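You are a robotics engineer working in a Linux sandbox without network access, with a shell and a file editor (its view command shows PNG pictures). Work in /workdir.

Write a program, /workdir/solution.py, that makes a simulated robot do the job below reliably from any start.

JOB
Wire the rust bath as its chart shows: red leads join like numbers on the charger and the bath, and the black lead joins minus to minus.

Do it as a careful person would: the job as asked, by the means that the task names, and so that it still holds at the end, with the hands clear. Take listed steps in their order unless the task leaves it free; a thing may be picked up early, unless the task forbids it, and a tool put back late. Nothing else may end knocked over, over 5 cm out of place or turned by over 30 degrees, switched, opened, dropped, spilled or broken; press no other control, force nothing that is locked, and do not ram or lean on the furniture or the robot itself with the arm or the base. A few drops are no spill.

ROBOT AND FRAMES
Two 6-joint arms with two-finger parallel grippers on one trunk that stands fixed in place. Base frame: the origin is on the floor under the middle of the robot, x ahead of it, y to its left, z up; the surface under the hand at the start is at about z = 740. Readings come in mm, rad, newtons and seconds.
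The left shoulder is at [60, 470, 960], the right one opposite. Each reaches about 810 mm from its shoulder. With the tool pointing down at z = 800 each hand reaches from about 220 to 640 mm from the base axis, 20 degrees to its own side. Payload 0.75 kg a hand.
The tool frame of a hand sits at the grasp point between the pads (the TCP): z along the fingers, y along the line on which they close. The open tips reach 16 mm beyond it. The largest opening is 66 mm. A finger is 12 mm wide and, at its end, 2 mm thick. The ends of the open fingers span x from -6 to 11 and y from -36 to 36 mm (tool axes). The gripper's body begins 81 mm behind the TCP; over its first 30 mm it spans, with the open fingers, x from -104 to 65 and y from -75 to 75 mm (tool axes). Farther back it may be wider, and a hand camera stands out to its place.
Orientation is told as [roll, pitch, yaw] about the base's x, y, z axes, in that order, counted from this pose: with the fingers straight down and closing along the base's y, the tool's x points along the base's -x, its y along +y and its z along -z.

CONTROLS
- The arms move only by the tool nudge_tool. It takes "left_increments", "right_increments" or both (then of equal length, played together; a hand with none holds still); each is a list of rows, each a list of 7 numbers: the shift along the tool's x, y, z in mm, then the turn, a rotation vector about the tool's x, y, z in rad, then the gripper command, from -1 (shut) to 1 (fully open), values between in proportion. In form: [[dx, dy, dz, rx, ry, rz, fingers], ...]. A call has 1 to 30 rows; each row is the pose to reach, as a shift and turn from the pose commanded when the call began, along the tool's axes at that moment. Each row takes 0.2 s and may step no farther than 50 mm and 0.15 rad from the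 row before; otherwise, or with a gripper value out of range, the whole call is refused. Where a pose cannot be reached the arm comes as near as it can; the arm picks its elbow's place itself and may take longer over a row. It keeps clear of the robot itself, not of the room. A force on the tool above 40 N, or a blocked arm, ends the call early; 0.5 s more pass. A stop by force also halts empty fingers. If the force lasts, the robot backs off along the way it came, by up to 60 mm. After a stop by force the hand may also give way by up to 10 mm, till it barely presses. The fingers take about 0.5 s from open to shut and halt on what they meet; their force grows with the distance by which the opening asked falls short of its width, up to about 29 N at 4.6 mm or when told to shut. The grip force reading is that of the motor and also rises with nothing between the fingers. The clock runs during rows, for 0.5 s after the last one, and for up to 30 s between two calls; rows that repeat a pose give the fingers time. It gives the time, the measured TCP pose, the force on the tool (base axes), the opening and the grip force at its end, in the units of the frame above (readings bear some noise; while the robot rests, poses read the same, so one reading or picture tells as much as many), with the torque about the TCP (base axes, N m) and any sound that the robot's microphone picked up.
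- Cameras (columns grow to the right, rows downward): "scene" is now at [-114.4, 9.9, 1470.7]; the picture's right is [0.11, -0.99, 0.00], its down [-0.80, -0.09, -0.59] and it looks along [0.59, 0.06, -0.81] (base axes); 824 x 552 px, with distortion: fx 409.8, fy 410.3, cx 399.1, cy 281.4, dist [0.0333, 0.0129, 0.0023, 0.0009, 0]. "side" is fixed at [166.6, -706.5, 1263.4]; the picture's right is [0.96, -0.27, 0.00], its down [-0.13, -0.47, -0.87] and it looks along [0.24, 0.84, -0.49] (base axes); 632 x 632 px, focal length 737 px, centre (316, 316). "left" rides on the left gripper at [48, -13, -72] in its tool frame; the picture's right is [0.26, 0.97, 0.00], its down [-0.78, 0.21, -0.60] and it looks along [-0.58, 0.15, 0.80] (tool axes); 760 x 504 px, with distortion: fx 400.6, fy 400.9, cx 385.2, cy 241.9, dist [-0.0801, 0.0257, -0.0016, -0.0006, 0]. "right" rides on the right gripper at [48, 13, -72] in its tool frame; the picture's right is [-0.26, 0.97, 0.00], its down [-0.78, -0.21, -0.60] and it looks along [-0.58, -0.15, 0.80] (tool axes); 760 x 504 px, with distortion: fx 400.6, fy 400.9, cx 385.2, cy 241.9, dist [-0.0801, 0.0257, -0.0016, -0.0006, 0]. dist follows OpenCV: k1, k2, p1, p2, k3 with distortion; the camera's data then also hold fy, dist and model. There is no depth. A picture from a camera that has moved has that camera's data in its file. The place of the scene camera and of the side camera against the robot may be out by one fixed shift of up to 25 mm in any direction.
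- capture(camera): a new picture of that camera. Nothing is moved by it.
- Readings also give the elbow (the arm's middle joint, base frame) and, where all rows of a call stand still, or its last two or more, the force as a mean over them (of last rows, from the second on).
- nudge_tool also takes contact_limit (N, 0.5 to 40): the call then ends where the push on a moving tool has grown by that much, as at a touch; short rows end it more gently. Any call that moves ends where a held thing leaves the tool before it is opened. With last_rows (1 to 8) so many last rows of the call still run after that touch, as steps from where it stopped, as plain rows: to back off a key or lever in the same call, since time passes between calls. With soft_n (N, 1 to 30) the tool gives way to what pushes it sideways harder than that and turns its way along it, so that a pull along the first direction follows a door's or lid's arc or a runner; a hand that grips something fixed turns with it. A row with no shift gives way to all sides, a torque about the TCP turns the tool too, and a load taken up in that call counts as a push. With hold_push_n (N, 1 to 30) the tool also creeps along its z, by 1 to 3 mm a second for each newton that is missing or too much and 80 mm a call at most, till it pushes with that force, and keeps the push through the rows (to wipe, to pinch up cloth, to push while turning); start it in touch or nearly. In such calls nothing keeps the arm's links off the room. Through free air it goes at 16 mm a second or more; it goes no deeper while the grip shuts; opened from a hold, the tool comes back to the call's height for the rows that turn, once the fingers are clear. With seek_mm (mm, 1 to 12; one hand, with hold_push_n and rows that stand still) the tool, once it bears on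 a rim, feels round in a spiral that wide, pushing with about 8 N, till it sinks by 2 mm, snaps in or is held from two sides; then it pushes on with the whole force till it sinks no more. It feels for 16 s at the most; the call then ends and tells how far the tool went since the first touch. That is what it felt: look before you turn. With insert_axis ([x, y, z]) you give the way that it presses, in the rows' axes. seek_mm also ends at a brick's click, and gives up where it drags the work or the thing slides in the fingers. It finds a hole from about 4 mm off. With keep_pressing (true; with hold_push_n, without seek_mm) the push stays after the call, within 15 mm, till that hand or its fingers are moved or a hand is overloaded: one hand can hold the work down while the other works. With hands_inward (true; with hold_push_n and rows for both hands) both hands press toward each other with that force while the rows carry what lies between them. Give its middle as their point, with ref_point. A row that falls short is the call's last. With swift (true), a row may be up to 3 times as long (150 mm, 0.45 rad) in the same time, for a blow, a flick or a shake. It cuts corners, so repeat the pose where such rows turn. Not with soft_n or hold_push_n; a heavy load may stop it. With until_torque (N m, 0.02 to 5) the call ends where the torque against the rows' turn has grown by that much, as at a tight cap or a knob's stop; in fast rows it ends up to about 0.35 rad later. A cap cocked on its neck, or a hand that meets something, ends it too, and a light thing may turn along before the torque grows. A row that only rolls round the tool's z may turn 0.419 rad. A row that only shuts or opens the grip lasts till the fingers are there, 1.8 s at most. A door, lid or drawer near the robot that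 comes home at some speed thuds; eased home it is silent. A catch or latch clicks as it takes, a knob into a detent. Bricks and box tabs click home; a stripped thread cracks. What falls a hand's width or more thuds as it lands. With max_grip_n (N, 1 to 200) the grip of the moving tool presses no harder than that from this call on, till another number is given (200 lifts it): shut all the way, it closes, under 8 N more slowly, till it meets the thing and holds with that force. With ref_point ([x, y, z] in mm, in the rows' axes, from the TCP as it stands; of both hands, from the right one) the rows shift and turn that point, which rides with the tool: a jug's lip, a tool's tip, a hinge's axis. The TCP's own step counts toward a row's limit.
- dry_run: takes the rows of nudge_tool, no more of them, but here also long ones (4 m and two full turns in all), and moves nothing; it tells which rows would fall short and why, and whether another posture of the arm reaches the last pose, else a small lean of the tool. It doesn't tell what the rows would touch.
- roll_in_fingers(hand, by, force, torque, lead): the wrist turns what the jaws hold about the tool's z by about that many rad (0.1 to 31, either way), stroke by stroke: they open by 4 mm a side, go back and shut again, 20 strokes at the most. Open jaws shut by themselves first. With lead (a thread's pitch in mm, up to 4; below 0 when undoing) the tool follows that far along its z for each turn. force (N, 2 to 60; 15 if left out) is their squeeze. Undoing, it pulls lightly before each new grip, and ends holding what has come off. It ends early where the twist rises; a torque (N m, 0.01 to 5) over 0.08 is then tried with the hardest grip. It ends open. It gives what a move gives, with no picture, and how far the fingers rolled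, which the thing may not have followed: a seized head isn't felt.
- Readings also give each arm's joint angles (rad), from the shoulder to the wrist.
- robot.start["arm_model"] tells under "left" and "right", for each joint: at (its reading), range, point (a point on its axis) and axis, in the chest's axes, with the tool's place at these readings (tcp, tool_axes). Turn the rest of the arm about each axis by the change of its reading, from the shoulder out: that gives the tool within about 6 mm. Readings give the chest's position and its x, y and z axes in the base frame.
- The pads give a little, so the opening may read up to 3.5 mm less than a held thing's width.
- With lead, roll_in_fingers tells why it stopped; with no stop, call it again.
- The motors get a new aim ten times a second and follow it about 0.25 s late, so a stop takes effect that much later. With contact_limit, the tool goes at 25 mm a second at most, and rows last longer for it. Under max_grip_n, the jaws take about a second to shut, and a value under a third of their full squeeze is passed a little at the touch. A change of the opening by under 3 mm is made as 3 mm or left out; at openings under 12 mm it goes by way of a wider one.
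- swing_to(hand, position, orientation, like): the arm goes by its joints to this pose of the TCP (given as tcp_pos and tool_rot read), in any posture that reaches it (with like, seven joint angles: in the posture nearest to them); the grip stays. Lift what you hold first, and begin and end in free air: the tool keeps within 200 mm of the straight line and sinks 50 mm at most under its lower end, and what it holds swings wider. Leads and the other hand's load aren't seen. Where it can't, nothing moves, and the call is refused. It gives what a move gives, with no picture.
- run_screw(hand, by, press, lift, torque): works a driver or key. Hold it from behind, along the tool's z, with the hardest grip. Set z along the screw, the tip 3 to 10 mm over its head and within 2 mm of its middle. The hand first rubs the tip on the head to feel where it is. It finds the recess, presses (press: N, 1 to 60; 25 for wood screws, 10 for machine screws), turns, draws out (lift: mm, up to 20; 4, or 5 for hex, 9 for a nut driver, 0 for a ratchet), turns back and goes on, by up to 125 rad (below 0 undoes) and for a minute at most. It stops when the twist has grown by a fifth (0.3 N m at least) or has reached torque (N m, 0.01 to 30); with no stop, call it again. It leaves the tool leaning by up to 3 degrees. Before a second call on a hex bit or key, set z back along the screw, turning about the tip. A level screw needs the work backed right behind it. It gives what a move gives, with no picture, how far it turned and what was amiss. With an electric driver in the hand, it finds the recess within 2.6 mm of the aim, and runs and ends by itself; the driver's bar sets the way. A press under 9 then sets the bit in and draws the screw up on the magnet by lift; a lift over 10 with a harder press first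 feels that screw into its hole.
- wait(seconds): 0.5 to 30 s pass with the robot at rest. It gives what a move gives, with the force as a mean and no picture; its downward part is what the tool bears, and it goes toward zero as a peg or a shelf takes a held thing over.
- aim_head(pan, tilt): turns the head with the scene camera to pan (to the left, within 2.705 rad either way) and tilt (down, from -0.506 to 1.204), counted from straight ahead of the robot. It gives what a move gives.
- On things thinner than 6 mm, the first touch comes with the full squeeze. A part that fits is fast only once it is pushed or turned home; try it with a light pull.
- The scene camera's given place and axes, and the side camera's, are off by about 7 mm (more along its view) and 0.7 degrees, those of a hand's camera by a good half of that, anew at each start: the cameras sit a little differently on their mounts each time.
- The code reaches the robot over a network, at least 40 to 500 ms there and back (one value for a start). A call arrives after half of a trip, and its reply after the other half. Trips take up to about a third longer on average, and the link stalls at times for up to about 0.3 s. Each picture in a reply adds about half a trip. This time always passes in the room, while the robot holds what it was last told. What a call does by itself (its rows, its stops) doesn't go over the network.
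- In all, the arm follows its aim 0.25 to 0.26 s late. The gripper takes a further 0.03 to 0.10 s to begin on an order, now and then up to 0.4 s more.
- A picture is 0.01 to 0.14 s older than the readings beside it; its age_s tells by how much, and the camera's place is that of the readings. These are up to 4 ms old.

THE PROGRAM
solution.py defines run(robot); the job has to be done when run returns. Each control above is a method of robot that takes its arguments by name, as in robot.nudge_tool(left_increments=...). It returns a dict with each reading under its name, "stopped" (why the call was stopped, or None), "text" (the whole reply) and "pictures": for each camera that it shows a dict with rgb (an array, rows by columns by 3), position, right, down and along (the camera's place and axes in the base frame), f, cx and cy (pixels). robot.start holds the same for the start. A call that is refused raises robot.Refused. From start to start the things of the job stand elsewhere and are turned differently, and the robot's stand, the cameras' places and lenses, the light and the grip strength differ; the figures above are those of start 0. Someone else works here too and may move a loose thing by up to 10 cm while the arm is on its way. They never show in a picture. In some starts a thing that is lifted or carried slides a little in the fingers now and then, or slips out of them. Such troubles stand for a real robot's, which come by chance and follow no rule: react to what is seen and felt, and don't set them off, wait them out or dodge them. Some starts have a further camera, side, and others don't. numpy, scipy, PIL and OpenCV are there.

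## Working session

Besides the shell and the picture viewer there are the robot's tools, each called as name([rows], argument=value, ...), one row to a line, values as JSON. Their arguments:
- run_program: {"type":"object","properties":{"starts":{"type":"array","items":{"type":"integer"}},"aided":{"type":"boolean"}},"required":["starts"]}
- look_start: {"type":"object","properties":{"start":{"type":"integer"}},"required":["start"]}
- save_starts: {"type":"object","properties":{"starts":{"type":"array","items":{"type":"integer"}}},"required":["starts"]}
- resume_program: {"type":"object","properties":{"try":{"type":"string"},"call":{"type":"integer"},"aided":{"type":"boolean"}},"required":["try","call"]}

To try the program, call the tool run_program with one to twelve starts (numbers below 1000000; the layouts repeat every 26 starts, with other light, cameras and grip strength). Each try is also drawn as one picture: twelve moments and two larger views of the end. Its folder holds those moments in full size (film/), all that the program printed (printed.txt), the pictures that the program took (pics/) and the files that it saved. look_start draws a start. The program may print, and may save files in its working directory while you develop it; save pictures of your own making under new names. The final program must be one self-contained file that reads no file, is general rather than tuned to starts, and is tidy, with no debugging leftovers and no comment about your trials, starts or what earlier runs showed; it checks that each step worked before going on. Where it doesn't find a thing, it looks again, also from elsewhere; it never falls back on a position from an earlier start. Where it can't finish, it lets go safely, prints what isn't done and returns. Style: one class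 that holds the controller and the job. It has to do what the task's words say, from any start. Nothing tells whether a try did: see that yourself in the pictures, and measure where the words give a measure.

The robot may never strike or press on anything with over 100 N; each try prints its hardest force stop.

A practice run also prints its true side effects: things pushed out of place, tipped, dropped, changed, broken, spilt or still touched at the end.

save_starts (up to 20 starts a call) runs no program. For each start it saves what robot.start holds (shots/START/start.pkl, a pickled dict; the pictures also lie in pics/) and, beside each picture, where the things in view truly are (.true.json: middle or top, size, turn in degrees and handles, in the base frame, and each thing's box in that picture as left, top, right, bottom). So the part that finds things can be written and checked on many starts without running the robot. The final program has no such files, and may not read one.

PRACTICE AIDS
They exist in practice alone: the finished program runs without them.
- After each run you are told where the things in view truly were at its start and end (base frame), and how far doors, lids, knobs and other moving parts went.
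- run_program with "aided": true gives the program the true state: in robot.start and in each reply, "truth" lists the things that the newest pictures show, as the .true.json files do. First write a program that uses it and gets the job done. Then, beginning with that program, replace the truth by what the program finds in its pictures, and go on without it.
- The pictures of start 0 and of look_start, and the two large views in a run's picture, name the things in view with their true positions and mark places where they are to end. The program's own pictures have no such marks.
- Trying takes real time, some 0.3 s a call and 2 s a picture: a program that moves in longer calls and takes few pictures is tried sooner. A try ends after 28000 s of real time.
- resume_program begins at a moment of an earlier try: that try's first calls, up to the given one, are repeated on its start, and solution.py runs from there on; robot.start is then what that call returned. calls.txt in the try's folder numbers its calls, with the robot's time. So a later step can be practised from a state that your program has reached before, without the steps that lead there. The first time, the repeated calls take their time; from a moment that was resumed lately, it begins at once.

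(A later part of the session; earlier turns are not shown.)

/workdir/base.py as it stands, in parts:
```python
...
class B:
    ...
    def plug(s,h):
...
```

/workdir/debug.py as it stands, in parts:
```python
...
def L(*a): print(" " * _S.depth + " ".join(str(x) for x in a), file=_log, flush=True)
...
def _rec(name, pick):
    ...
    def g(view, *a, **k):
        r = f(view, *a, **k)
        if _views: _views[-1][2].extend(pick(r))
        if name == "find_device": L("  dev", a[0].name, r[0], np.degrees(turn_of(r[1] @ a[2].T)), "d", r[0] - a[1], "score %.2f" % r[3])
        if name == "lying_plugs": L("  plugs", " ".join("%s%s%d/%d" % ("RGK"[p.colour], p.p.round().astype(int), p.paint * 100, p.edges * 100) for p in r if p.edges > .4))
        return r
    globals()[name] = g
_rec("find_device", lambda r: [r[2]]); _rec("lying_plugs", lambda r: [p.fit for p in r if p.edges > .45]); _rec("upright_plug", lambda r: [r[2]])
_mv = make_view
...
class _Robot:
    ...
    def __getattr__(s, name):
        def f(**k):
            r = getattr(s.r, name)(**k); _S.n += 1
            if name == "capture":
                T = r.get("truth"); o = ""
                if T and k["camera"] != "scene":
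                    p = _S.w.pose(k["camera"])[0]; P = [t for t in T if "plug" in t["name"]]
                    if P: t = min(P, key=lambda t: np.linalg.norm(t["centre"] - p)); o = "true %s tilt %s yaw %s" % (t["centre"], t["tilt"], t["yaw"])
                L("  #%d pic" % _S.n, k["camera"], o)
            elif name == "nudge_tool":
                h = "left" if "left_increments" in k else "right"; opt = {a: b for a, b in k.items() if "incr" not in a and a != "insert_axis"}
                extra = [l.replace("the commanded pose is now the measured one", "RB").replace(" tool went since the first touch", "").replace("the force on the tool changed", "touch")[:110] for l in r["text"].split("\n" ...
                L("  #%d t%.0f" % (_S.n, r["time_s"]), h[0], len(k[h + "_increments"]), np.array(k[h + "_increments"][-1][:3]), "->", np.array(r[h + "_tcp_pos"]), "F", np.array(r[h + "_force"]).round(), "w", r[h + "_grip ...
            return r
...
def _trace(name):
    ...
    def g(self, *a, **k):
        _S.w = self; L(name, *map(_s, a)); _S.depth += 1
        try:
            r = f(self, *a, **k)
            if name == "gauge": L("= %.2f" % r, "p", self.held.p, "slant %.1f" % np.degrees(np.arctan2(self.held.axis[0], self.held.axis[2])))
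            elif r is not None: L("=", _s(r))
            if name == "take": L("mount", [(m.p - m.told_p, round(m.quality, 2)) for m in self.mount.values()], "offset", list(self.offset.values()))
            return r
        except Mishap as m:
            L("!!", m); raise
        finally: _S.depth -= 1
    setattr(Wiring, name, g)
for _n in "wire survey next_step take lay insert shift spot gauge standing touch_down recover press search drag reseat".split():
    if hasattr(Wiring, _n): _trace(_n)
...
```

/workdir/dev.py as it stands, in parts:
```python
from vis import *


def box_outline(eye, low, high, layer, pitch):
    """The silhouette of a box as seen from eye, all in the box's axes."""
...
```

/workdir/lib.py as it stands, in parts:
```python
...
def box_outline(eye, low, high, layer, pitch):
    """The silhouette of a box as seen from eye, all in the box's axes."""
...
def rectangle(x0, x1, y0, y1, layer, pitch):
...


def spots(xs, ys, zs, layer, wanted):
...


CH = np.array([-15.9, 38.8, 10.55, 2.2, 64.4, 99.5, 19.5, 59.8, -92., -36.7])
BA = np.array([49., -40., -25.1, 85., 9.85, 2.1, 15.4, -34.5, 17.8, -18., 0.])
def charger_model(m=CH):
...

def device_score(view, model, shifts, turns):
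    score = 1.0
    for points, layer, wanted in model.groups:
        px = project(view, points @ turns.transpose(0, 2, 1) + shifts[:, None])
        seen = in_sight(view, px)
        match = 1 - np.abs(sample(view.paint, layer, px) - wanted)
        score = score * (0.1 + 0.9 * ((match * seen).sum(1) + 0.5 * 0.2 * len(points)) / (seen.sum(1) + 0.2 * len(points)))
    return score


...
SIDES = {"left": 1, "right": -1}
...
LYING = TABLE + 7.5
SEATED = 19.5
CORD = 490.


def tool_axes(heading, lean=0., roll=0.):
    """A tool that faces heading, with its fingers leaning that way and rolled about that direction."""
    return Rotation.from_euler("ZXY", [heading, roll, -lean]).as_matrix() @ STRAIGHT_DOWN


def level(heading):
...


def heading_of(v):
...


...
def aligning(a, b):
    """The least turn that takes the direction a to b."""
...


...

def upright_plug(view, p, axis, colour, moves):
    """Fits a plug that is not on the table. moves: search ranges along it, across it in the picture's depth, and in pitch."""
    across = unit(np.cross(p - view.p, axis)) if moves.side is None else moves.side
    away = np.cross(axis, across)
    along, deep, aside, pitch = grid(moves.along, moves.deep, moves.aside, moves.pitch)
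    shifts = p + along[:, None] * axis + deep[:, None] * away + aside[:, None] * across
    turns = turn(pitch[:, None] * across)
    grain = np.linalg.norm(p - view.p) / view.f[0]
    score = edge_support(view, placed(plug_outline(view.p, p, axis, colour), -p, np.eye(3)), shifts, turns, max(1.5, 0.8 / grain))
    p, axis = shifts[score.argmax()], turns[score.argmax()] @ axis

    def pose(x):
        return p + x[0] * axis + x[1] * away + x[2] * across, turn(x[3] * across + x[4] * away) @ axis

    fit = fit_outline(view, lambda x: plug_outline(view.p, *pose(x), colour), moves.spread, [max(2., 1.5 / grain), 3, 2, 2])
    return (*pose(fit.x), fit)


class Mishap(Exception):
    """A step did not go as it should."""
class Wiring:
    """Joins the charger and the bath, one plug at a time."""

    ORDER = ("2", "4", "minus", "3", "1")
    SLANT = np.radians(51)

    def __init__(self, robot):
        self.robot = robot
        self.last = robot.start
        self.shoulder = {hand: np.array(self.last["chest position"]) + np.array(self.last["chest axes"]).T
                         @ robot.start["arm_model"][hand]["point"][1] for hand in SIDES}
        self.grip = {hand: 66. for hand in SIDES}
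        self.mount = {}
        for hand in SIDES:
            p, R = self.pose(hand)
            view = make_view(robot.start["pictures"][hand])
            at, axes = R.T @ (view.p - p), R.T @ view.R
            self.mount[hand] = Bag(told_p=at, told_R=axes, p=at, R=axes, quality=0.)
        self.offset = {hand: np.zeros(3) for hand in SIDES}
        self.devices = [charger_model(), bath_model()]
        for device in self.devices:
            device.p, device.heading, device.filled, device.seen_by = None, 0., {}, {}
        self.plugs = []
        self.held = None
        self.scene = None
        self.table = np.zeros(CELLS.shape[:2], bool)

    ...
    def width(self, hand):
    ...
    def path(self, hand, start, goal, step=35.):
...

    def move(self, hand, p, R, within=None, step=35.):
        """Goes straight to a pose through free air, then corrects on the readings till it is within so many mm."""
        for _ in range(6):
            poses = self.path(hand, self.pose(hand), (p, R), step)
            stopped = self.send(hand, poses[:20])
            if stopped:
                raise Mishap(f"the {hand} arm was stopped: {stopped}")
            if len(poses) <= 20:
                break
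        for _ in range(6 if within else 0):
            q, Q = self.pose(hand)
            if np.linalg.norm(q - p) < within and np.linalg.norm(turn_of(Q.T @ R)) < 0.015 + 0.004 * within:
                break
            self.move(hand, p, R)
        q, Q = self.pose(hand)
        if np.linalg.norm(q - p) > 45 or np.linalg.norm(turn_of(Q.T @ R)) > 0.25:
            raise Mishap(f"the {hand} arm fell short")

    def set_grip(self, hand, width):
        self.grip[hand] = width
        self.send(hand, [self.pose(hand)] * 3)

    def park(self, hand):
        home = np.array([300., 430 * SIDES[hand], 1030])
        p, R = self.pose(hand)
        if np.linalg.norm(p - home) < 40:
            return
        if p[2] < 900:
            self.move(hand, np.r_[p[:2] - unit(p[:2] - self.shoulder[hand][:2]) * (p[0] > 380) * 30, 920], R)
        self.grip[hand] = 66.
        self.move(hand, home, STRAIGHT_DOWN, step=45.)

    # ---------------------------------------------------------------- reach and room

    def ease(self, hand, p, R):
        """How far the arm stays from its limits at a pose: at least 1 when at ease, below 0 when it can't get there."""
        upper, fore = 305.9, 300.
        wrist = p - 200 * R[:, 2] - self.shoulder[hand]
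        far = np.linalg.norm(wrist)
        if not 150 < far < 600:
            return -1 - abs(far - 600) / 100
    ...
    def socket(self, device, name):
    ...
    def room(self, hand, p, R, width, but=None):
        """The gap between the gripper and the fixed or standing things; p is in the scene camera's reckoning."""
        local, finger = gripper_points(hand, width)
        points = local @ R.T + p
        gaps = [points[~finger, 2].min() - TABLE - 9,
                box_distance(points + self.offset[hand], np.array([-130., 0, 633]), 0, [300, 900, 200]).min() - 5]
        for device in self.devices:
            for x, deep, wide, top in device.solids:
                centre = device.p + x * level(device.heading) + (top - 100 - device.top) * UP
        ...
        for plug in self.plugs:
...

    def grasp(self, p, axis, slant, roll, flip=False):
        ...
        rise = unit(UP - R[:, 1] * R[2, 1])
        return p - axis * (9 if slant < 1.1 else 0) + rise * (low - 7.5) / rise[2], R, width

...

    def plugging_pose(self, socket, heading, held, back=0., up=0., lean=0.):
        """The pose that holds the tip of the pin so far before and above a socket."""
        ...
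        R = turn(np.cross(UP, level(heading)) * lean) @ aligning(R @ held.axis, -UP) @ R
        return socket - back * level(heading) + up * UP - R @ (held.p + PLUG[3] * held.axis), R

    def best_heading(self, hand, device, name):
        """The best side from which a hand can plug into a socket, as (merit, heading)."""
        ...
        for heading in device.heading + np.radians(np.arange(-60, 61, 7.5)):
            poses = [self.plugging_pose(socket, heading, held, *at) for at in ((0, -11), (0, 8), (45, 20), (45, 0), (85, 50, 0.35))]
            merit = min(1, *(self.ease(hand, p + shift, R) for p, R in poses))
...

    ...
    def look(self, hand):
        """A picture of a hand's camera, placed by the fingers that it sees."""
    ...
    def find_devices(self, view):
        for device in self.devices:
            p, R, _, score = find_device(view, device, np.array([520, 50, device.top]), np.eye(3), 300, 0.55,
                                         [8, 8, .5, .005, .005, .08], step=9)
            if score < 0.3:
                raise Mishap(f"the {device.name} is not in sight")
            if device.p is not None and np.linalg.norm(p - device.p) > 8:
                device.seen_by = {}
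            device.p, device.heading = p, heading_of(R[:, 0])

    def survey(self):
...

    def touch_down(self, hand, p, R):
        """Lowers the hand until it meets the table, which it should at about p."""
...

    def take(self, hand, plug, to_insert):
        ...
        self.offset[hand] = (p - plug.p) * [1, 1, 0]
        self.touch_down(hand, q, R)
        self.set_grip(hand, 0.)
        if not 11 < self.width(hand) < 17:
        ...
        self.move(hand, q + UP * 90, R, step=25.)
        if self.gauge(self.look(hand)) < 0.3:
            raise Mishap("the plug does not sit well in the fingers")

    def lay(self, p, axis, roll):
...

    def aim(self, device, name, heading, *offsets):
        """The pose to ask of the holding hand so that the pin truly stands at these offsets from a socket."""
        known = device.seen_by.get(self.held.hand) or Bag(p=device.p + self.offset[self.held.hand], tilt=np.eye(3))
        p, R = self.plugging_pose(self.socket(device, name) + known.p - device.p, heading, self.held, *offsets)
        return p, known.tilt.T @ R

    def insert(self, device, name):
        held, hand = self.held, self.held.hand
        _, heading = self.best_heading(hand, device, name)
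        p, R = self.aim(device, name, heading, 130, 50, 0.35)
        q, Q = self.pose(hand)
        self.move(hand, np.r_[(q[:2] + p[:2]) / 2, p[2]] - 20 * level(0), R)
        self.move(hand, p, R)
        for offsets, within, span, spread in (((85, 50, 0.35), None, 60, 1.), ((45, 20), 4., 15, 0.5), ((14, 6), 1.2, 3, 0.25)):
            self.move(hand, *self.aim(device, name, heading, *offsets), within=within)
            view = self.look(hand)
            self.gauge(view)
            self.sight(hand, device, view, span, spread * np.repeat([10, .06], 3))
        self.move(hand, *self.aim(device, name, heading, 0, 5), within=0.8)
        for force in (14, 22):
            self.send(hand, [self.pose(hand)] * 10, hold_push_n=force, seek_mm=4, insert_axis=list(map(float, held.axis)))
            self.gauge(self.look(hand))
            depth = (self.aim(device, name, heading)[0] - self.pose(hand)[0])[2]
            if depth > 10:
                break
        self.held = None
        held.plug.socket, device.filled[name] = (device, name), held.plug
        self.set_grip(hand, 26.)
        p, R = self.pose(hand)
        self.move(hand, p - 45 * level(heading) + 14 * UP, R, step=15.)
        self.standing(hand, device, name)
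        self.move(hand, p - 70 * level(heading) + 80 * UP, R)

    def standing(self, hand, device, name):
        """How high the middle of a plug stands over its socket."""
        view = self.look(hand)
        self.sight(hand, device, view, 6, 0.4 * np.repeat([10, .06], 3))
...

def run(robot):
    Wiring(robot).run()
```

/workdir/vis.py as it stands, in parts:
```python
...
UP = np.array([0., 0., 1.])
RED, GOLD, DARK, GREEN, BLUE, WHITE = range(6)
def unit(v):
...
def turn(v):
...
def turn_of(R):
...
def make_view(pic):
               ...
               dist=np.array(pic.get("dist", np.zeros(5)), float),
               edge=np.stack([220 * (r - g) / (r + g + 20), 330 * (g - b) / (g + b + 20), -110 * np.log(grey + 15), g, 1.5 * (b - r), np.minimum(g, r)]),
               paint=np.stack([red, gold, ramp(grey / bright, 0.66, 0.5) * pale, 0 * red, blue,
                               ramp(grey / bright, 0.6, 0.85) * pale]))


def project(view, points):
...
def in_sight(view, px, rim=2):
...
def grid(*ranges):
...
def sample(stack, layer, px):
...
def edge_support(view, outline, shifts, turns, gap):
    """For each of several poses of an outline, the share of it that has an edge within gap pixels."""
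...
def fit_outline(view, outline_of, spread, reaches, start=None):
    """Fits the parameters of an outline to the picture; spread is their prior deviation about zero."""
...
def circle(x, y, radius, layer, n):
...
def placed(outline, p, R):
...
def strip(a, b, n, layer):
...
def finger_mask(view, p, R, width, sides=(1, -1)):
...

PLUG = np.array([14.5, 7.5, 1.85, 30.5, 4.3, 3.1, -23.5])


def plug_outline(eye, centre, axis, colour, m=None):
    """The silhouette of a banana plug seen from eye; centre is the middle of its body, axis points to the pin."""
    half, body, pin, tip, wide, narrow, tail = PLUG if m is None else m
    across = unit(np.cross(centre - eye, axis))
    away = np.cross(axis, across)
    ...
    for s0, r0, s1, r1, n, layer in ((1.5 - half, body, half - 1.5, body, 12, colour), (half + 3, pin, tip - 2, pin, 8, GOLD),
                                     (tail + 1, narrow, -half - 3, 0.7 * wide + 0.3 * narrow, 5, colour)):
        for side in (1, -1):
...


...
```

View /workdir/v/a.png

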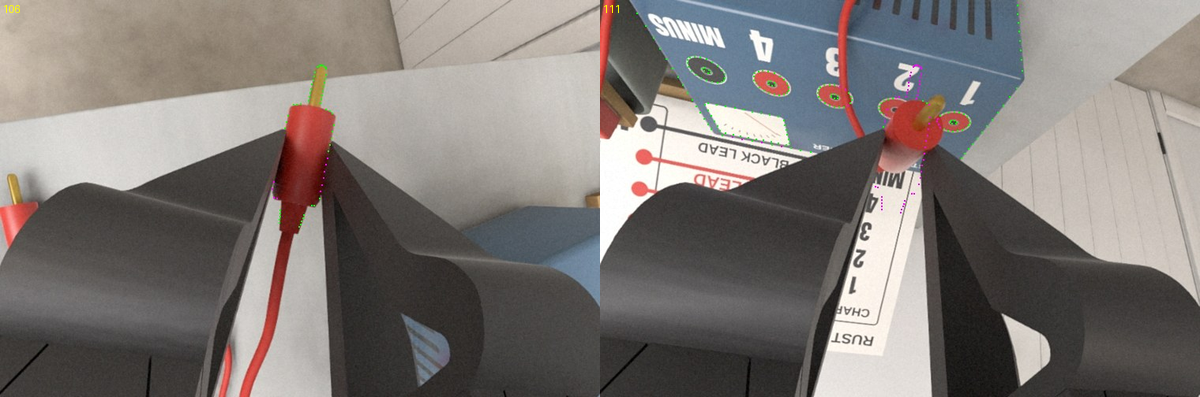

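```bash
cd /workdir && cp ctl.py ctl_v1.py && python3 - <<'EOF'
import re
s=open('vis.py').read()
s=s.replace("edge=np.stack([220 * (r - g) / (r + g + 20), 330 * (g - b) / (g + b + 20), -110","edge=np.stack([r - g, 1.5 * (g - b), -110")
s=s.replace("""               paint=np.stack([red, gold""","""               hue=np.stack([220 * (r - g) / (r + g + 20), 330 * (g - b) / (g + b + 20), -110 * np.log(grey + 15)]),
               paint=np.stack([red, gold""")
s=s.replace('''PLUG = np.array([14.5, 7.5, 1.85, 30.5, 4.3, 3.1, -23.5])


def plug_outline(eye, centre, axis, colour, m=None):
    """The silhouette of a banana plug seen from eye; centre is the middle of its body, axis points to the pin."""
    half, body, pin, tip, wide, narrow, tail = PLUG if m is None else m
''','''BODY, TIP, PIN = 14.5, 30.5, 1.85
ENDS = slice(-17, None)


def plug_outline(eye, centre, axis, colour):
    """The silhouette of a banana plug seen from eye; centre is the middle of its body, axis points to the pin.

    The sides come first, then the ENDS of the body and of the pin."""
    half, body, pin, tip = BODY, 7.5, PIN, TIP
''')
s=s.replace("(tail + 1, narrow, -half - 3, 0.7 * wide + 0.3 * narrow, 5, colour)","(-22.5, 3.1, -half - 3, 3.95, 5, colour)")
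open('vis.py','w').write(s)

s=open('dev.py').read()
a=s.index('CH = np.array'); b=s.index('def device_score')
s=s[:a]+'''def charger_model():
    row, pitch = -15.9, 38.8
    sockets = {name: np.array([row, (2 - i) * pitch, 0]) for i, name in enumerate(("1", "2", "3", "4", "minus"))}

    def outline(eye):
        parts = [box_outline(eye, (-64.4, -99.5, -75), (64.4, 99.5, 0), BLUE, 8), rectangle(19.5, 59.8, -92, -36.7, WHITE, 6)]
        for name, (x, y, _) in sockets.items():
            parts += [circle(x, y, 10.55, DARK if name == "minus" else RED, 24), circle(x, y, 2.2, DARK, 6)]
        return np.vstack(parts)

    reds = np.array([p + d for name, p in sockets.items() if name != "minus" for d in ((6, 0, 0), (-6, 0, 0), (0, 6, 0), (0, -6, 0))])
    groups = [(reds, RED, 1), spots([row], pitch * np.arange(-2.5, 3), [0], BLUE, 1), spots([row - 5, row + 5], [-2 * pitch - 5, -2 * pitch + 5], [0], RED, 0),
              spots([20, 35, 50], [-20, 10, 40, 70, 90], [0], BLUE, 1), spots([22, 34, 46], [-82, -63, -44], [0], WHITE, 1),
              spots([-58], [-90, -57, -19, 19, 57, 90], [0], BLUE, 1), spots([-30, 10, 40], [-112, 112], [0], BLUE, 0), spots([77], [-60, 0, 60], [0], BLUE, 0)]
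    return Bag(name="charger", top=820., half=np.array([65., 100.]), solids=[(0, 65, 100, 820)], sockets=sockets, outline=outline, groups=groups, filled={})


def bath_model():
    sockets = {name: np.array([x, y, 0.]) for name, x, y in (("1", 49, 85), ("2", -40, 85), ("3", 49, -85), ("4", -40, -85), ("minus", -25.1, 0))}

    def outline(eye):
        parts = []
        for name, (x, y, _) in sockets.items():
            parts += [circle(x, y, 9.85, GOLD, 24), circle(x, y, 2.1, DARK, 6),
                      box_outline(eye, (x - 34.5, y - 17.8, -18), (x + 15.4, y + 17.8, 0), DARK if name == "minus" else RED, 6)]
        return np.vstack(parts)

    def around(names, offsets):
        return np.array([sockets[name] + (*d, 0) for name in names for d in offsets])

    ring, block = ((6, 0), (-6, 0), (0, 6), (0, -6)), ((10, 14), (10, -14), (-12, 14), (-12, -14), (-28, 14), (-28, -14))
    groups = [(around(sockets, ring), GOLD, 1), (around("1234", block), RED, 1), (around(["minus"], block[:4]), DARK, 1),
              (around("1234", ((-10, 33), (-10, -33))), RED, 0)]
    return Bag(name="bath", top=846., half=np.array([84., 122.]), solids=[(0, 84, 122, 822), (-5, 71, 104, 846)], sockets=sockets, outline=outline, groups=groups, filled={})


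def uncovered(model, eye, points):
    """Which points of a device are not behind a plug that stands on it; all in the device's axes."""
    clear = np.ones(len(points), bool)
    sight = unit(points - eye)
    for name in model.filled:
        for height in (3, 13, 23, 33):
            middle = model.sockets[name] + height * UP - eye
            clear &= np.linalg.norm(middle - (sight @ middle)[:, None] * sight, axis=1) > 9
    return clear


def device_score(view, model, eye, shifts, turns):
    groups = [(points[uncovered(model, eye, points)], layer, wanted) for points, layer, wanted in model.groups]
    if model.filled:
        stands = [(model.sockets[name] + height * UP, plug.colour) for name, plug in model.filled.items() for height in (10, 18, 26)]
        groups.append((np.array([at for at, _ in stands]), np.array([colour for _, colour in stands]), 1))
    score = 1.0
    for points, layer, wanted in groups:
        px = project(view, points @ turns.transpose(0, 2, 1) + shifts[:, None])
        seen = in_sight(view, px)
        match, unseen = 1 - np.abs(sample(view.paint, layer, px) - wanted), 0.2 * len(points) + 0.1
        score = score * (0.1 + 0.9 * ((match * seen).sum(1) + 0.5 * unseen) / (seen.sum(1) + unseen))
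    return score


def fit_device(view, model, p, R, spread, reaches, pivot):
    eye = R.T @ (view.p - p)
    outline = model.outline(eye)
    depth = (outline[:, :3] @ R.T + p - view.p) @ view.R[:, 2]
    sight = unit(eye - outline[:, :3])
    outline = outline[(depth > 30) & (sight[:, 2] > 0.25) & uncovered(model, eye, outline[:, :3])]

    def pose(x):
        return pivot + x[:3] + turn(x[3:]) @ (p - pivot), turn(x[3:]) @ R

    fit = fit_outline(view, lambda x: placed(outline, *pose(x)), spread, reaches)
    p, R = pose(fit.x)
    discs = {name: fit.good[np.linalg.norm(outline[:, :3] - at, axis=1) < 11].sum() for name, at in model.sockets.items()}
    return Bag(p=p, R=R, fit=fit, discs=discs, score=fit.good.sum() / (fit.shown.sum() + 30))


def find_device(view, model, p, R, span, twist, spread, step, pivot=None):
    """Searches within span (mm) and twist (rad) of a pose for the best fit; turns are about pivot."""
    dx, dy, yaw = grid(*[step * np.arange(-(span // step), span // step + 1)] * 2, np.linspace(-twist, twist, 2 * int(twist / 0.07) + 1))
    shifts, turns, eye = p + np.c_[dx, dy, 0 * dx] @ R.T, R @ turn(yaw[:, None] * UP), R.T @ (view.p - p)
    score = np.concatenate([device_score(view, model, eye, shifts[i:i + 4000], turns[i:i + 4000]) for i in range(0, len(dx), 4000)])
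    score *= 1 - 0.3 * (dx ** 2 + dy ** 2) / (span + 1) ** 2 / 2
    grain = np.linalg.norm(model.sockets["minus"] - eye) / view.f[0]
    reaches = np.clip(np.array([2, 1.4, 0.8, 0.4]) * step / grain, 2, 25).tolist() + [3, 2]
    fits = []
    while len(fits) < 4 and score.max() > 0:
        best = score.argmax()
        fits.append(fit_device(view, model, shifts[best], turns[best], spread, reaches, shifts[best] if pivot is None else pivot))
        score[np.linalg.norm(shifts - shifts[best], axis=1) < 15] = 0
    return max(fits, key=lambda found: found.score)
'''
open('dev.py','w').write(s)

s=open('geo.py').read()
s=s.replace("SEATED = 19.5\n","")
s=s.replace("CORD = 490.\n",'''CORD = 490.
JOINTS = (0, 1, 3, 4, 5, 6)
PLAY = np.radians([0.16, 0.8, 0.34, 0.05, 0.2, 0.05])
STIFFNESS = 1000 * np.array([150., 230, 260, 57, 87, 10])
''')
a=s.index('def upright_plug')
s=s[:a]+'''def twist_between(start, goal):
    return np.r_[goal[0] - start[0], turn_of(goal[1] @ start[1].T)]


def fit_held(view, p, axis, colour, search):
    """Fits a plug between the fingers, in tool axes: about the given pose, or after a search all round it."""
    across = np.array([0., 1, 0])
    if search:
        along, deep, pitch = grid(np.arange(-12, 13.), np.arange(-8, 9, 2.), np.arange(-.4, .41, .1))
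        shifts, turns = p + along[:, None] * axis + deep[:, None] * np.cross(axis, across), turn(pitch[:, None] * across)
        best = edge_support(view, placed(plug_outline(view.p, p, axis, colour), -p, np.eye(3)), shifts, turns, 3.).argmax()
        p, axis = shifts[best], turns[best] @ axis
    away = np.cross(axis, across)

    def pose(x):
        return p + x[0] * axis + x[1] * away + x[2] * across, turn(x[3] * across + x[4] * away) @ axis

    spread, reaches = ([4, 3, .5, .1, .02], [6, 3, 2, 2]) if search else ([.5, .2, .3, .003, .005], [3, 2])
    fit = fit_outline(view, lambda x: plug_outline(view.p, *pose(x), colour), spread, reaches)
    p, axis = pose(fit.x)
    return Bag(p=p, axis=axis, fit=fit, ends=fit.good[ENDS].mean(), score=fit.good.sum() / max(fit.shown.sum(), 30))
'''
open('geo.py','w').write(s)

s=open('ctl.py').read()
def swap(name,new):
    global s
    a=s.index('    def '+name+'('); m=re.search(r'\n(    def |    # ----|\ndef )',s[a+10:]); b=a+10+m.start()+1
    s=s[:a]+(new.strip('\n')+'\n\n' if new else '')+s[b:]
s=s.replace("device.p, device.heading, device.filled, device.seen_by = None, 0., {}, {}","device.p, device.heading, device.seen_by = None, 0., {}")
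s=s.replace("        self.mount = {}\n","        self.lag = {hand: np.zeros(6) for hand in SIDES}\n        self.mount = {}\n")
swap('rows','''
    def chain(self, hand, change=np.zeros(6)):
        """The tool's pose on the chest and its Jacobian, with the joints turned by change from their readings."""
        model, angles = self.robot.start["arm_model"][hand], self.last[hand + "_joint angles"]
        R, shift, joints = np.eye(3), np.zeros(3), []
        for i, more in zip(JOINTS, change):
            axis, point = R @ model["axis"][i], R @ model["point"][i] + shift
            joints.append((axis, point))
            swing = turn(axis * (angles[i] + more - model["at"][i]))
            R, shift = swing @ R, swing @ (shift - point) + point
        p = R @ model["tcp"] + shift
        return p, R @ np.transpose(model["tool_axes"]), np.stack([np.r_[np.cross(axis, p - point), axis] for axis, point in joints], 1)

    def joint_step(self, hand, twist):
        J = self.chain(hand)[2] * np.repeat([1, 200], 3)[:, None]
        return np.linalg.solve(J.T @ J + 25 * np.eye(6), J.T @ (twist * np.repeat([1, 200], 3)))
''')
swap('send','''
    def send(self, hand, poses, origin=None, **options):
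        """Plays poses, counted from origin, on one hand."""
        p, R = origin or self.pose(hand)
        fingers = float(np.clip(self.grip[hand] / 33 - 1, -1, 1))
        rows = [[*map(float, R.T @ (q - p)), *map(float, turn_of(R.T @ Q)), fingers] for q, Q in poses]
        try:
            self.last = self.robot.nudge_tool(**{hand + "_increments": rows}, **options)
        except self.robot.Refused as refusal:
            raise Mishap(f"a move was refused: {refusal}")
        if self.last["stopped"]:
            self.lag[hand] = PLAY * [0, 1, 0, 0, 0, 0]
        if self.held and self.held.hand == hand and self.width(hand) < 8:
            self.held.plug.p, self.held.plug.seen = np.r_[self.pose(hand)[0][:2], LYING], False
            self.held = None
            raise Mishap("the plug slipped out of the fingers")
        if self.last["stopped"]:
            raise Mishap(f"the {hand} arm was stopped: {self.last['stopped']}")
''')
swap('move','''
    def move(self, hand, p, R, within=None, step=35.):
        """Goes straight to a pose through free air, then corrects on the readings till it is within so many mm."""
        for _ in range(6):
            poses = [self.pose(hand)] + self.path(hand, self.pose(hand), (p, R), step)
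            if len(poses) <= 3:
                self.creep(hand, p, R)
            else:
                self.send(hand, poses[1:21])
                self.lag[hand] = PLAY * np.sign(self.joint_step(hand, twist_between(*poses[:21][-2:])))
            if len(poses) <= 21:
                break
        for _ in range(5):
            miss = twist_between(self.pose(hand), (p, R))
            if np.linalg.norm(miss[:3]) > 45 or np.linalg.norm(miss[3:]) > 0.25:
                raise Mishap(f"the {hand} arm fell short")
            if not within or np.linalg.norm(miss * [1, 1, 0.5, 100, 100, 100]) < within:
                break
            self.creep(hand, p, R)

    def creep(self, hand, p, R, free=True, push=0.):
        """A short, exact move. Each joint is told to go further by the lag of its friction, and by what it gives under
        a downward push (N) on the held pin. In free air that lag is known anew for each joint that moves."""
        start, lag, J = self.pose(hand), self.lag[hand], self.chain(hand)[2]
        step = self.joint_step(hand, twist_between(start, (p, R)))
        lead = np.where(np.abs(step) > 0.0005, np.sign(step) * PLAY, np.clip(lag, -PLAY, PLAY))
        first = lead
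        if push:
            load = np.r_[-push * UP, np.cross(R @ (self.held.p + TIP * self.held.axis), -push * UP)]
            first, lead = lag, np.sign(self.joint_step(hand, load * [1, 1, 1, 0, 0, 0])) * PLAY + J.T @ load / STIFFNESS
        knots = [lag, first, lead + step]
        changes = [a + k * (b - a) for a, b in zip(knots, knots[1:])
                   for n in [int(np.linalg.norm(J @ (b - a) * np.repeat([1, 150], 3)) / (4 if push else 14)) + 1] for k in np.arange(1, n + 1) / n]
        self.send(hand, [self.chain(hand, change)[:2] for change in changes[-30:]], self.chain(hand, lag)[:2])
        moved = self.joint_step(hand, twist_between(start, self.pose(hand)))
        lag = lead + step - moved
        self.lag[hand] = np.where(np.abs(moved) > 0.0026, np.sign(moved) * PLAY, np.clip(lag, -PLAY, PLAY)) if free else lag

    def lower(self, hand, p, R, doubt):
        """Lowers the hand on the vertical through p till it rests lightly on something, which is due within doubt mm of p.

        Returns how high above p it stands."""
        now = self.pose(hand)[0][2] - p[2]
        for height in np.arange(doubt + 4, -doubt - 5, -2.5):
            if height < now - 1:
                self.creep(hand, p + height * UP, R, free=height > doubt)
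                before, now = now, self.pose(hand)[0][2] - p[2]
                if height <= doubt and now > height + 2.2 and now > before - 1.2:
                    break
        return now
''')
s=s.replace("(held.p + PLUG[3] * held.axis), R","(held.p + TIP * held.axis), R")
swap('plugging_pose','''
    def plugging_pose(self, hand, socket, heading, held, back=0., aside=0., up=0., lean=0.):
        """The pose that holds the tip of the pin so far before a socket, to the hand's own side of it and above it."""
        R, left = tool_axes(heading, self.SLANT), np.cross(UP, level(heading))
        R = turn(left * lean) @ aligning(R @ held.axis, -UP) @ R
        return socket - back * level(heading) + aside * SIDES[hand] * left + up * UP - R @ (held.p + TIP * held.axis), R
''')
s=s.replace("""[self.plugging_pose(socket, heading, held, *at) for at in ((0, -11), (0, 8), (45, 20), (45, 0), (85, 50, 0.35))]""",
 """[self.plugging_pose(hand, socket, heading, held, *at) for at in ((0, 0, -16), (0, 6, 0), (45, 0, 0), *self.LOOKOUTS)]""")
s=s.replace("    SLANT = np.radians(51)\n","    SLANT = np.radians(51)\n    LOOKOUTS = ((35, 20, 90, 0.6), (45, 12, 35, 0.25), (20, 8, 11, 0))\n")
s=s.replace("""            p, R, _, score = find_device(view, device, np.array([520, 50, device.top]), np.eye(3), 300, 0.55,
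                                         [8, 8, .5, .005, .005, .08], step=9)
            if score < 0.3:
                raise Mishap(f"the {device.name} is not in sight")
            if device.p is not None and np.linalg.norm(p - device.p) > 8:
                device.seen_by = {}
            device.p, device.heading = p, heading_of(R[:, 0])
""","""            guess = (np.array([520, 50, device.top]), np.eye(3), 300) if device.p is None else (device.p, turn(UP * device.heading), 130)
            found = find_device(view, device, *guess, 0.55, [8, 8, .5, .005, .005, .08], 8)
            if found.score < 0.3:
                raise Mishap(f"the {device.name} is not in sight")
            for known in device.seen_by.values():
                known.p = known.p + found.p - device.p
            device.p, device.heading = found.p, heading_of(found.R[:, 0])
""")
swap('gauge','''
    def gauge(self, view, anew=False):
        """Measures how the plug sits in the fingers, and hides it in the view."""
        held, mount = self.held, self.mount[self.held.hand]
        own = Bag(**{**vars(view), "p": mount.p, "R": mount.R, "edge": view.hue})
        own.hidden = finger_mask(own, np.zeros(3), np.eye(3), self.width(held.hand) + 1, [-SIDES[held.hand]])
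        best = fit_held(own, held.p, held.axis, held.plug.colour, False)
        if anew or best.ends < 0.7:
            moved = fit_held(own, held.p * [1, 0, 1], unit(held.axis * [1, 0, 1]), held.plug.colour, True)
            if anew or moved.ends > best.ends + 0.2:
                best = moved
        if best.score < 0.45 or best.ends < 0.3:
            held.axis = None
            raise Mishap("the plug does not sit well in the fingers")
        held.p, held.axis = best.p, best.axis
        hull = cv2.convexHull(best.fit.px.round().astype(np.int32))
        view.hidden |= cv2.fillConvexPoly(np.zeros(view.hidden.shape, np.uint8), hull, 1).astype(bool)
''')
swap('sight','''
    def sight(self, hand, device, name, span):
        """Finds a device, due within span mm, in a hand's picture. Its top is level, which tells how the hand truly stands."""
        view = self.look(hand)
        if self.held:
            self.gauge(view)
        known = self.belief(hand, device)
        view.p, view.R = view.tcp + known.tilt @ (view.p - view.tcp), known.tilt @ view.R
        upright = turn(UP * device.heading)
        spread = np.repeat([10, .06], 3) * min(1, span / 25)
        found = find_device(view, device, known.p, upright, span, 0.15 * (span > 20), spread, min(6., 1 + span / 5), view.tcp)
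        if found.score < 0.3 and found.discs[name] < 14:
            raise Mishap(f"the {hand} hand does not see the {device.name}")
        wrong = upright @ found.R.T
        device.seen_by[hand] = Bag(p=view.tcp + wrong @ (found.p - view.tcp), tilt=wrong @ known.tilt)

    def belief(self, hand, device):
        """Where a device stands by a hand's readings, and the turn that takes the read axes of its tool to the true ones."""
        return device.seen_by.get(hand) or Bag(p=device.p + self.offset[hand], tilt=np.eye(3))
''')
swap('touch_down','')
s=s.replace("""        self.touch_down(hand, q, R)
        self.set_grip(hand, 0.)""","""        self.lower(hand, q, R, 6)
        self.set_grip(hand, 0.)""")
s=s.replace("""        self.touch_down(hand, q, R)
        held.plug.p""","""        self.lower(hand, q, R, 12)
        held.plug.p""")
s=s.replace("""        if self.gauge(self.look(hand)) < 0.3:
            raise Mishap("the plug does not sit well in the fingers")
""","""        self.gauge(self.look(hand), anew=True)
""")
swap('aim','''
    def aim(self, device, name, heading, *offsets):
        """The pose to ask of the holding hand so that the pin truly stands at these offsets from a socket."""
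        known = self.belief(self.held.hand, device)
        p, R = self.plugging_pose(self.held.hand, self.socket(device, name) + known.p - device.p, heading, self.held, *offsets)
        return p, known.tilt.T @ R

    def sound(self, device, name):
        """With the pin resting on a device's top, learns how far it is from the camera, which a picture tells only roughly."""
        held, hand = self.held, self.held.hand
        self.sight(hand, device, name, 2)
        (p, R), known = self.pose(hand), self.belief(hand, device)
        ball, R = held.p + (TIP - PIN) * held.axis, known.tilt @ R
        ray = unit(ball - self.mount[hand].p)
        held.p = held.p + ray * np.clip((known.p[2] + PIN - (p + R @ ball)[2]) / (R @ ray)[2], -6, 6)

    def press(self, top):
        """Pushes the held plug down ever harder from where its pin has come to rest; top is the hand's height with the pin's
        tip at the rim. Tells whether it snapped home, and how deep it went."""
        hand, force = self.held.hand, 5.
        line, R = self.pose(hand)
        depth = top - line[2]
        for _ in range(20):
            p = self.pose(hand)[0]
            line = p if depth < 5 else line
            self.creep(hand, np.r_[line[:2], p[2]], R, free=False, push=force)
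            before, depth = depth, top - self.pose(hand)[0][2]
            home = "snap" in self.last["text"]
            force += 3 * (depth < before + 1.5)
            if home or force > (30 if depth > 2.5 else 11):
                break
        self.creep(hand, *self.pose(hand), free=False)
        return home, depth
''')
swap('insert','''
    def insert(self, device, name):
        held, hand = self.held, self.held.hand
        _, heading = self.best_heading(hand, device, name)
        p, R = self.aim(device, name, heading, *self.LOOKOUTS[0])
        q, _ = self.pose(hand)
        self.move(hand, np.r_[0.7 * q[:2] + 0.3 * p[:2], p[2]], R)
        for offsets, within, span in zip(self.LOOKOUTS, (None, 5., 2.), (110, 18, 6)):
            self.move(hand, *self.aim(device, name, heading, *offsets), within=within)
            self.sight(hand, device, name, span)
        for aside in (6.5, 0, 0, 0):
            self.move(hand, *self.aim(device, name, heading, 0, aside, 8), within=2.)
            p, R = self.aim(device, name, heading, 0, aside)
            self.lower(hand, p, R, 3)
            home, depth = self.press(p[2]) if aside == 0 else (False, 0)
            if depth > 2.5:
                break
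            self.sound(device, name)
            self.creep(hand, self.pose(hand)[0] + 9 * UP, R)
        else:
            raise Mishap("the pin does not find the hole")
        self.look(hand)
        self.held = None
        held.plug.socket, device.filled[name] = (device, name), held.plug
        self.set_grip(hand, 26.)
        p, R = self.pose(hand)
        self.move(hand, p - 45 * level(heading) + 16 * UP, R)
        self.move(hand, p - 70 * level(heading) + 90 * UP, R)
        return home, depth
''')
swap('standing','')
s=s.replace("return p - axis * (9 if slant < 1.1 else 0)","return p - axis * (10 if slant < 1.1 else 0)")
open('ctl.py','w').write(s)

s=open('debug.py').read()
s=s.replace("""if name == "find_device": L("  dev", a[0].name, r[0], np.degrees(turn_of(r[1] @ a[2].T)), "d", r[0] - a[1], "score %.2f" % r[3])""",
 """if name == "find_device": L("  dev", a[0].name, r.p, np.degrees(turn_of(r.R @ a[2].T)), "d", r.p - a[1], "score %.2f" % r.score, [int(x) for x in r.discs.values()])
        if name == "fit_held": L("  held", a[3], "%.2f %.2f" % (r.score, r.ends), r.p, "slant %.1f" % np.degrees(np.arctan2(r.axis[0], r.axis[2])))""")
s=s.replace("""_rec("find_device", lambda r: [r[2]]);""","""_rec("find_device", lambda r: [r.fit]);""").replace("""_rec("upright_plug", lambda r: [r[2]])""","""_rec("fit_held", lambda r: [r.fit])""")
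s=s.replace("""            if name == "gauge": L("= %.2f" % r, "p", self.held.p, "slant %.1f" % np.degrees(np.arctan2(self.held.axis[0], self.held.axis[2])))
            elif r is not None""","""            if name == "sound": L("= sounded", self.held.p)
            elif r is not None""")
s=s.replace("spot gauge standing touch_down recover","spot sound lower recover")
s=s.replace("""not l.startswith(("left", "right", "time", "chest", "head "))]""","""not l.startswith(("left_", "right_", "time", "chest", "head ", "left joints allow", "right joints allow"))]""")
s=s.replace("""np.array(k[h + "_increments"][-1][:3]), "->", np.array(r[h + "_tcp_pos"]),""","""_S.goal, "->", np.array(r[h + "_tcp_pos"]),""")
s=s.replace("""def run(robot):
    try""","""def _goal(name):
    f = getattr(Wiring, name)
    def g(self, hand, p, R, *a, **k):
        _S.goal = "%s%s%s" % (name[0], p, " F%d" % k["push"] if k.get("push") else ""); r = f(self, hand, p, R, *a, **k); _S.goal = ""; return r
    setattr(Wiring, name, g)
_S.goal = ""; _goal("move"); _goal("creep")
def run(robot):
    try""")
open('debug.py','w').write(s)
EOF
cat > build.py <<'EOF'
import sys
parts=[open('vis.py').read(), open('dev.py').read().replace('from vis import *\n\n\n',''), open('geo.py').read(), open('ctl.py').read()]
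s='\n\n'.join(p.strip('\n')+'\n' for p in parts)
open('lib.py','w').write(s)
extra=''.join('\n'+a+'\n' for a in sys.argv[1:] if a!='final')
open('solution.py','w').write(s+(open('debug.py').read()+extra if 'final' not in sys.argv else ''))
EOF
python3 build.py 'Wiring.ORDER=("2","4")' && python3 -m pyflakes lib.py 2>/dev/null; python3 -c "import lib"
```

```text
(no output)
```

run_program(starts=[0,6,20,3], aided=true)

```text
start 0: the program ran to its end; ended at 437 s after 343 calls; force stops 0; side effects: none; picture: runs/017_start0/film.png
truly, at the start (base frame, mm): red lead middle [229.0, 30.0, 743.0]; red banana plug middle [233.0, 299.0, 747.0], turned 178.0 degrees; red banana plug middle [225.0, -239.0, 747.0], turned 177.0 degrees; red lead middle [272.0, 58.0, 743.0]; red banana plug middle [269.0, 327.0, 747.0], turned 179.0 degrees; red banana plug middle [276.0, -211.0, 747.0], turned 179.0 degrees; red lead middle [352.0, 27.0, 743.0]; red banana plug middle [352.0, 296.0, 747.0], turned -180.0 degrees; red banana plug middle [352.0, -242.0, 747.0], turned 180.0 degrees; red lead middle [417.0, 65.0, 743.0]; red banana plug middle [427.0, 333.0, 747.0], turned 176.0 degrees; red banana plug middle [406.0, -204.0, 747.0], turned 176.0 degrees; black lead middle [319.0, 6.0, 743.0]; black banana plug middle [316.0, 275.0, 747.0], turned 179.0 degrees; black banana plug middle [322.0, -263.0, 747.0], turned 179.0 degrees; grey rust bath middle [516.0, -92.0, 793.0], turned -90.0 degrees
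truly, at the end (base frame, mm): red lead middle [229.0, 30.0, 743.0]; red banana plug middle [233.0, 299.0, 747.0], turned 178.0 degrees; red banana plug middle [225.0, -239.0, 747.0], turned 177.0 degrees; red lead middle [272.0, 58.0, 743.0]; red banana plug middle [269.0, 327.0, 747.0], turned 179.0 degrees; red banana plug middle [276.0, -211.0, 747.0], turned 179.0 degrees; red lead middle [453.0, -28.0, 863.0]; red banana plug middle [507.0, 130.0, 834.0], turned 4.0 degrees; red banana plug middle [479.0, -179.0, 860.0], turned -122.0 degrees; red lead middle [487.0, 91.0, 822.0]; red banana plug middle [501.0, 205.0, 831.0], turned -107.0 degrees; red banana plug middle [480.0, -6.0, 861.0], turned -153.0 degrees; black lead middle [319.0, 6.0, 743.0]; black banana plug middle [316.0, 275.0, 747.0], turned -179.0 degrees; black banana plug middle [322.0, -263.0, 747.0], turned -179.0 degrees; grooved sheave middle [515.0, -615.0, 748.0], turned -90.0 degrees

start 6: the program ran to its end; ended at 190 s after 156 calls; force stops 0; side effects: rb lead3 a is still touched; picture: runs/017_start6/film.png
truly, at the start (base frame, mm): red lead middle [238.0, -7.0, 743.0]; red banana plug middle [240.0, 262.0, 747.0], turned 178.0 degrees; red banana plug middle [236.0, -276.0, 747.0], turned 178.0 degrees; red lead middle [280.0, -34.0, 743.0]; red banana plug middle [274.0, 235.0, 747.0], turned 180.0 degrees; red banana plug middle [286.0, -303.0, 747.0], turned 179.0 degrees; red lead middle [352.0, -23.0, 743.0]; red banana plug middle [352.0, 246.0, 747.0], turned -180.0 degrees; red banana plug middle [352.0, -292.0, 747.0], turned 180.0 degrees; red lead middle [422.0, -28.0, 743.0]; red banana plug middle [431.0, 241.0, 747.0], turned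 177.0 degrees; red banana plug middle [413.0, -297.0, 747.0], turned 176.0 degrees; black lead middle [319.0, -20.0, 743.0]; black banana plug middle [319.0, 249.0, 747.0], turned -180.0 degrees; black banana plug middle [319.0, -289.0, 747.0], turned 180.0 degrees; blue charger middle [533.0, 120.0, 780.0], turned -90.0 degrees
truly, at the end (base frame, mm): red lead middle [238.0, -7.0, 743.0]; red banana plug middle [240.0, 262.0, 747.0], turned 178.0 degrees; red banana plug middle [236.0, -276.0, 747.0], turned 178.0 degrees; red lead middle [280.0, -34.0, 743.0]; red banana plug middle [274.0, 235.0, 747.0], turned -179.0 degrees; red banana plug middle [286.0, -303.0, 747.0], turned -179.0 degrees; red lead middle [351.0, -23.0, 743.0]; red banana plug middle [352.0, 246.0, 747.0], turned -180.0 degrees; red banana plug middle [352.0, -293.0, 748.0], turned -178.0 degrees; red lead middle [575.0, 80.0, 920.0]; red banana plug middle [500.0, 175.0, 856.0], turned 130.0 degrees; red banana plug middle [508.0, -33.0, 861.0], turned 67.0 degrees; black lead middle [319.0, -20.0, 743.0]; black banana plug middle [319.0, 249.0, 747.0], turned -180.0 degrees; black banana plug middle [319.0, -289.0, 747.0], turned -180.0 degrees; blue charger middle [533.0, 120.0, 780.0], turned -90.0 degrees
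lead 2: the left hand does not see the charger
*a, **k)
  File "solution.py", line 973, in insert
    self.sight(hand, device, name, span)
    ~~~~~~~~~~^^^^^^^^^^^^^^^^^^^^^^^^^^
  File "solution.py", line 879, in sight
    raise Mishap(f"the {hand} hand does not see the {device.name}")
<run_path>.Mishap: the left hand does not see the charger

start 20: the program ran to its end; ended at 96 s after 61 calls; force stops 0; side effects: rb lead2 b is still touched; picture: runs/017_start20/film.png
truly, at the start (base frame, mm): red lead middle [275.0, 155.0, 743.0]; red banana plug middle [269.0, 424.0, 747.0], turned 180.0 degrees; red banana plug middle [281.0, -114.0, 747.0], turned 179.0 degrees; red lead middle [326.0, 141.0, 743.0]; red banana plug middle [323.0, 410.0, 747.0], turned 179.0 degrees; red banana plug middle [329.0, -128.0, 747.0], turned 179.0 degrees; red lead middle [462.0, 123.0, 743.0]; red banana plug middle [472.0, 397.0, 747.0], turned 167.0 degrees; red banana plug middle [494.0, -141.0, 747.0], turned 180.0 degrees; red lead middle [420.0, 124.0, 743.0]; red banana plug middle [416.0, 393.0, 747.0], turned -180.0 degrees; red banana plug middle [425.0, -145.0, 747.0], turned 179.0 degrees; black lead middle [363.0, 105.0, 743.0]; black banana plug middle [365.0, 374.0, 747.0], turned 178.0 degrees; black banana plug middle [362.0, -164.0, 747.0], turned 178.0 degrees; grey rust bath middle [551.0, 28.0, 793.0], turned -93.0 degrees
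truly, at the end (base frame, mm): red lead middle [275.0, 155.0, 743.0]; red banana plug middle [269.0, 424.0, 747.0], turned 180.0 degrees; red banana plug middle [281.0, -114.0, 747.0], turned 179.0 degrees; red lead middle [326.0, 141.0, 743.0]; red banana plug middle [323.0, 410.0, 747.0], turned -179.0 degrees; red banana plug middle [329.0, -128.0, 747.0], turned -179.0 degrees; red lead middle [382.0, 114.0, 780.0]; red banana plug middle [467.0, 366.0, 748.0], turned -12.0 degrees; red banana plug middle [407.0, -49.0, 857.0], turned 47.0 degrees; red lead middle [420.0, 124.0, 743.0]; red banana plug middle [416.0, 393.0, 747.0], turned -179.0 degrees; red banana plug middle [425.0, -145.0, 747.0], turned -179.0 degrees; black lead middle [363.0, 105.0, 743.0]; black banana plug middle [365.0, 374.0, 747.0], turned 180.0 degrees; black banana plug middle [362.0, -164.0, 747.0], turned 180.0 degrees; grey rust bath middle [551.0, 28.0, 793.0], turned -93.0 degrees
lead 2: the left arm fell short
f(self, hand, p, R, *a, **k); _S.goal = ""; return r
                                                                                        ~^^^^^^^^^^^^^^^^^^^^^^^^^^^
  File "solution.py", line 607, in move
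    raise Mishap(f"the {hand} arm fell short")
<run_path>.Mishap: the left arm fell short

start 3: the program ran to its end; ended at 137 s after 87 calls; force stops 0; side effects: rb lead3 b is still touched; picture: runs/017_start3/film.png
truly, at the start (base frame, mm): red lead middle [286.0, 76.0, 743.0]; red banana plug middle [300.0, 344.0, 747.0], turned 176.0 degrees; red banana plug middle [272.0, -193.0, 747.0], turned 175.0 degrees; red lead middle [336.0, 75.0, 743.0]; red banana plug middle [336.0, 344.0, 747.0], turned -180.0 degrees; red banana plug middle [336.0, -194.0, 747.0], turned 180.0 degrees; red lead middle [402.0, 77.0, 743.0]; red banana plug middle [402.0, 346.0, 747.0], turned -180.0 degrees; red banana plug middle [402.0, -192.0, 747.0], turned 180.0 degrees; red lead middle [435.0, 85.0, 743.0]; red banana plug middle [435.0, 354.0, 747.0], turned -180.0 degrees; red banana plug middle [435.0, -184.0, 747.0], turned 180.0 degrees; black lead middle [369.0, 80.0, 743.0]; black banana plug middle [369.0, 349.0, 747.0], turned -180.0 degrees; black banana plug middle [369.0, -189.0, 747.0], turned 180.0 degrees; grey rust bath middle [545.0, -32.0, 793.0], turned -90.0 degrees
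truly, at the end (base frame, mm): red lead middle [287.0, 76.0, 743.0]; red banana plug middle [300.0, 344.0, 747.0], turned 177.0 degrees; red banana plug middle [272.0, -193.0, 747.0], turned 177.0 degrees; red lead middle [336.0, 75.0, 743.0]; red banana plug middle [336.0, 344.0, 747.0], turned -180.0 degrees; red banana plug middle [336.0, -194.0, 747.0], turned -180.0 degrees; red lead middle [407.0, 111.0, 749.0]; red banana plug middle [402.0, 353.0, 748.0], turned -2.0 degrees; red banana plug middle [305.0, -38.0, 757.0], turned -140.0 degrees; red lead middle [375.0, 81.0, 781.0]; red banana plug middle [433.0, 327.0, 748.0], turned 170.0 degrees; red banana plug middle [322.0, -115.0, 890.0], turned -173.0 degrees; black lead middle [369.0, 80.0, 743.0]; black banana plug middle [369.0, 349.0, 747.0], turned -180.0 degrees; black banana plug middle [369.0, -189.0, 747.0], turned 180.0 degrees; grey rust bath middle [545.0, -32.0, 793.0], turned -90.0 degrees
lead 2: the left arm fell short
f(self, hand, p, R, *a, **k); _S.goal = ""; return r
                                                                                        ~^^^^^^^^^^^^^^^^^^^^^^^^^^^
  File "solution.py", line 607, in move
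    raise Mishap(f"the {hand} arm fell short")
<run_path>.Mishap: the left arm fell short
```

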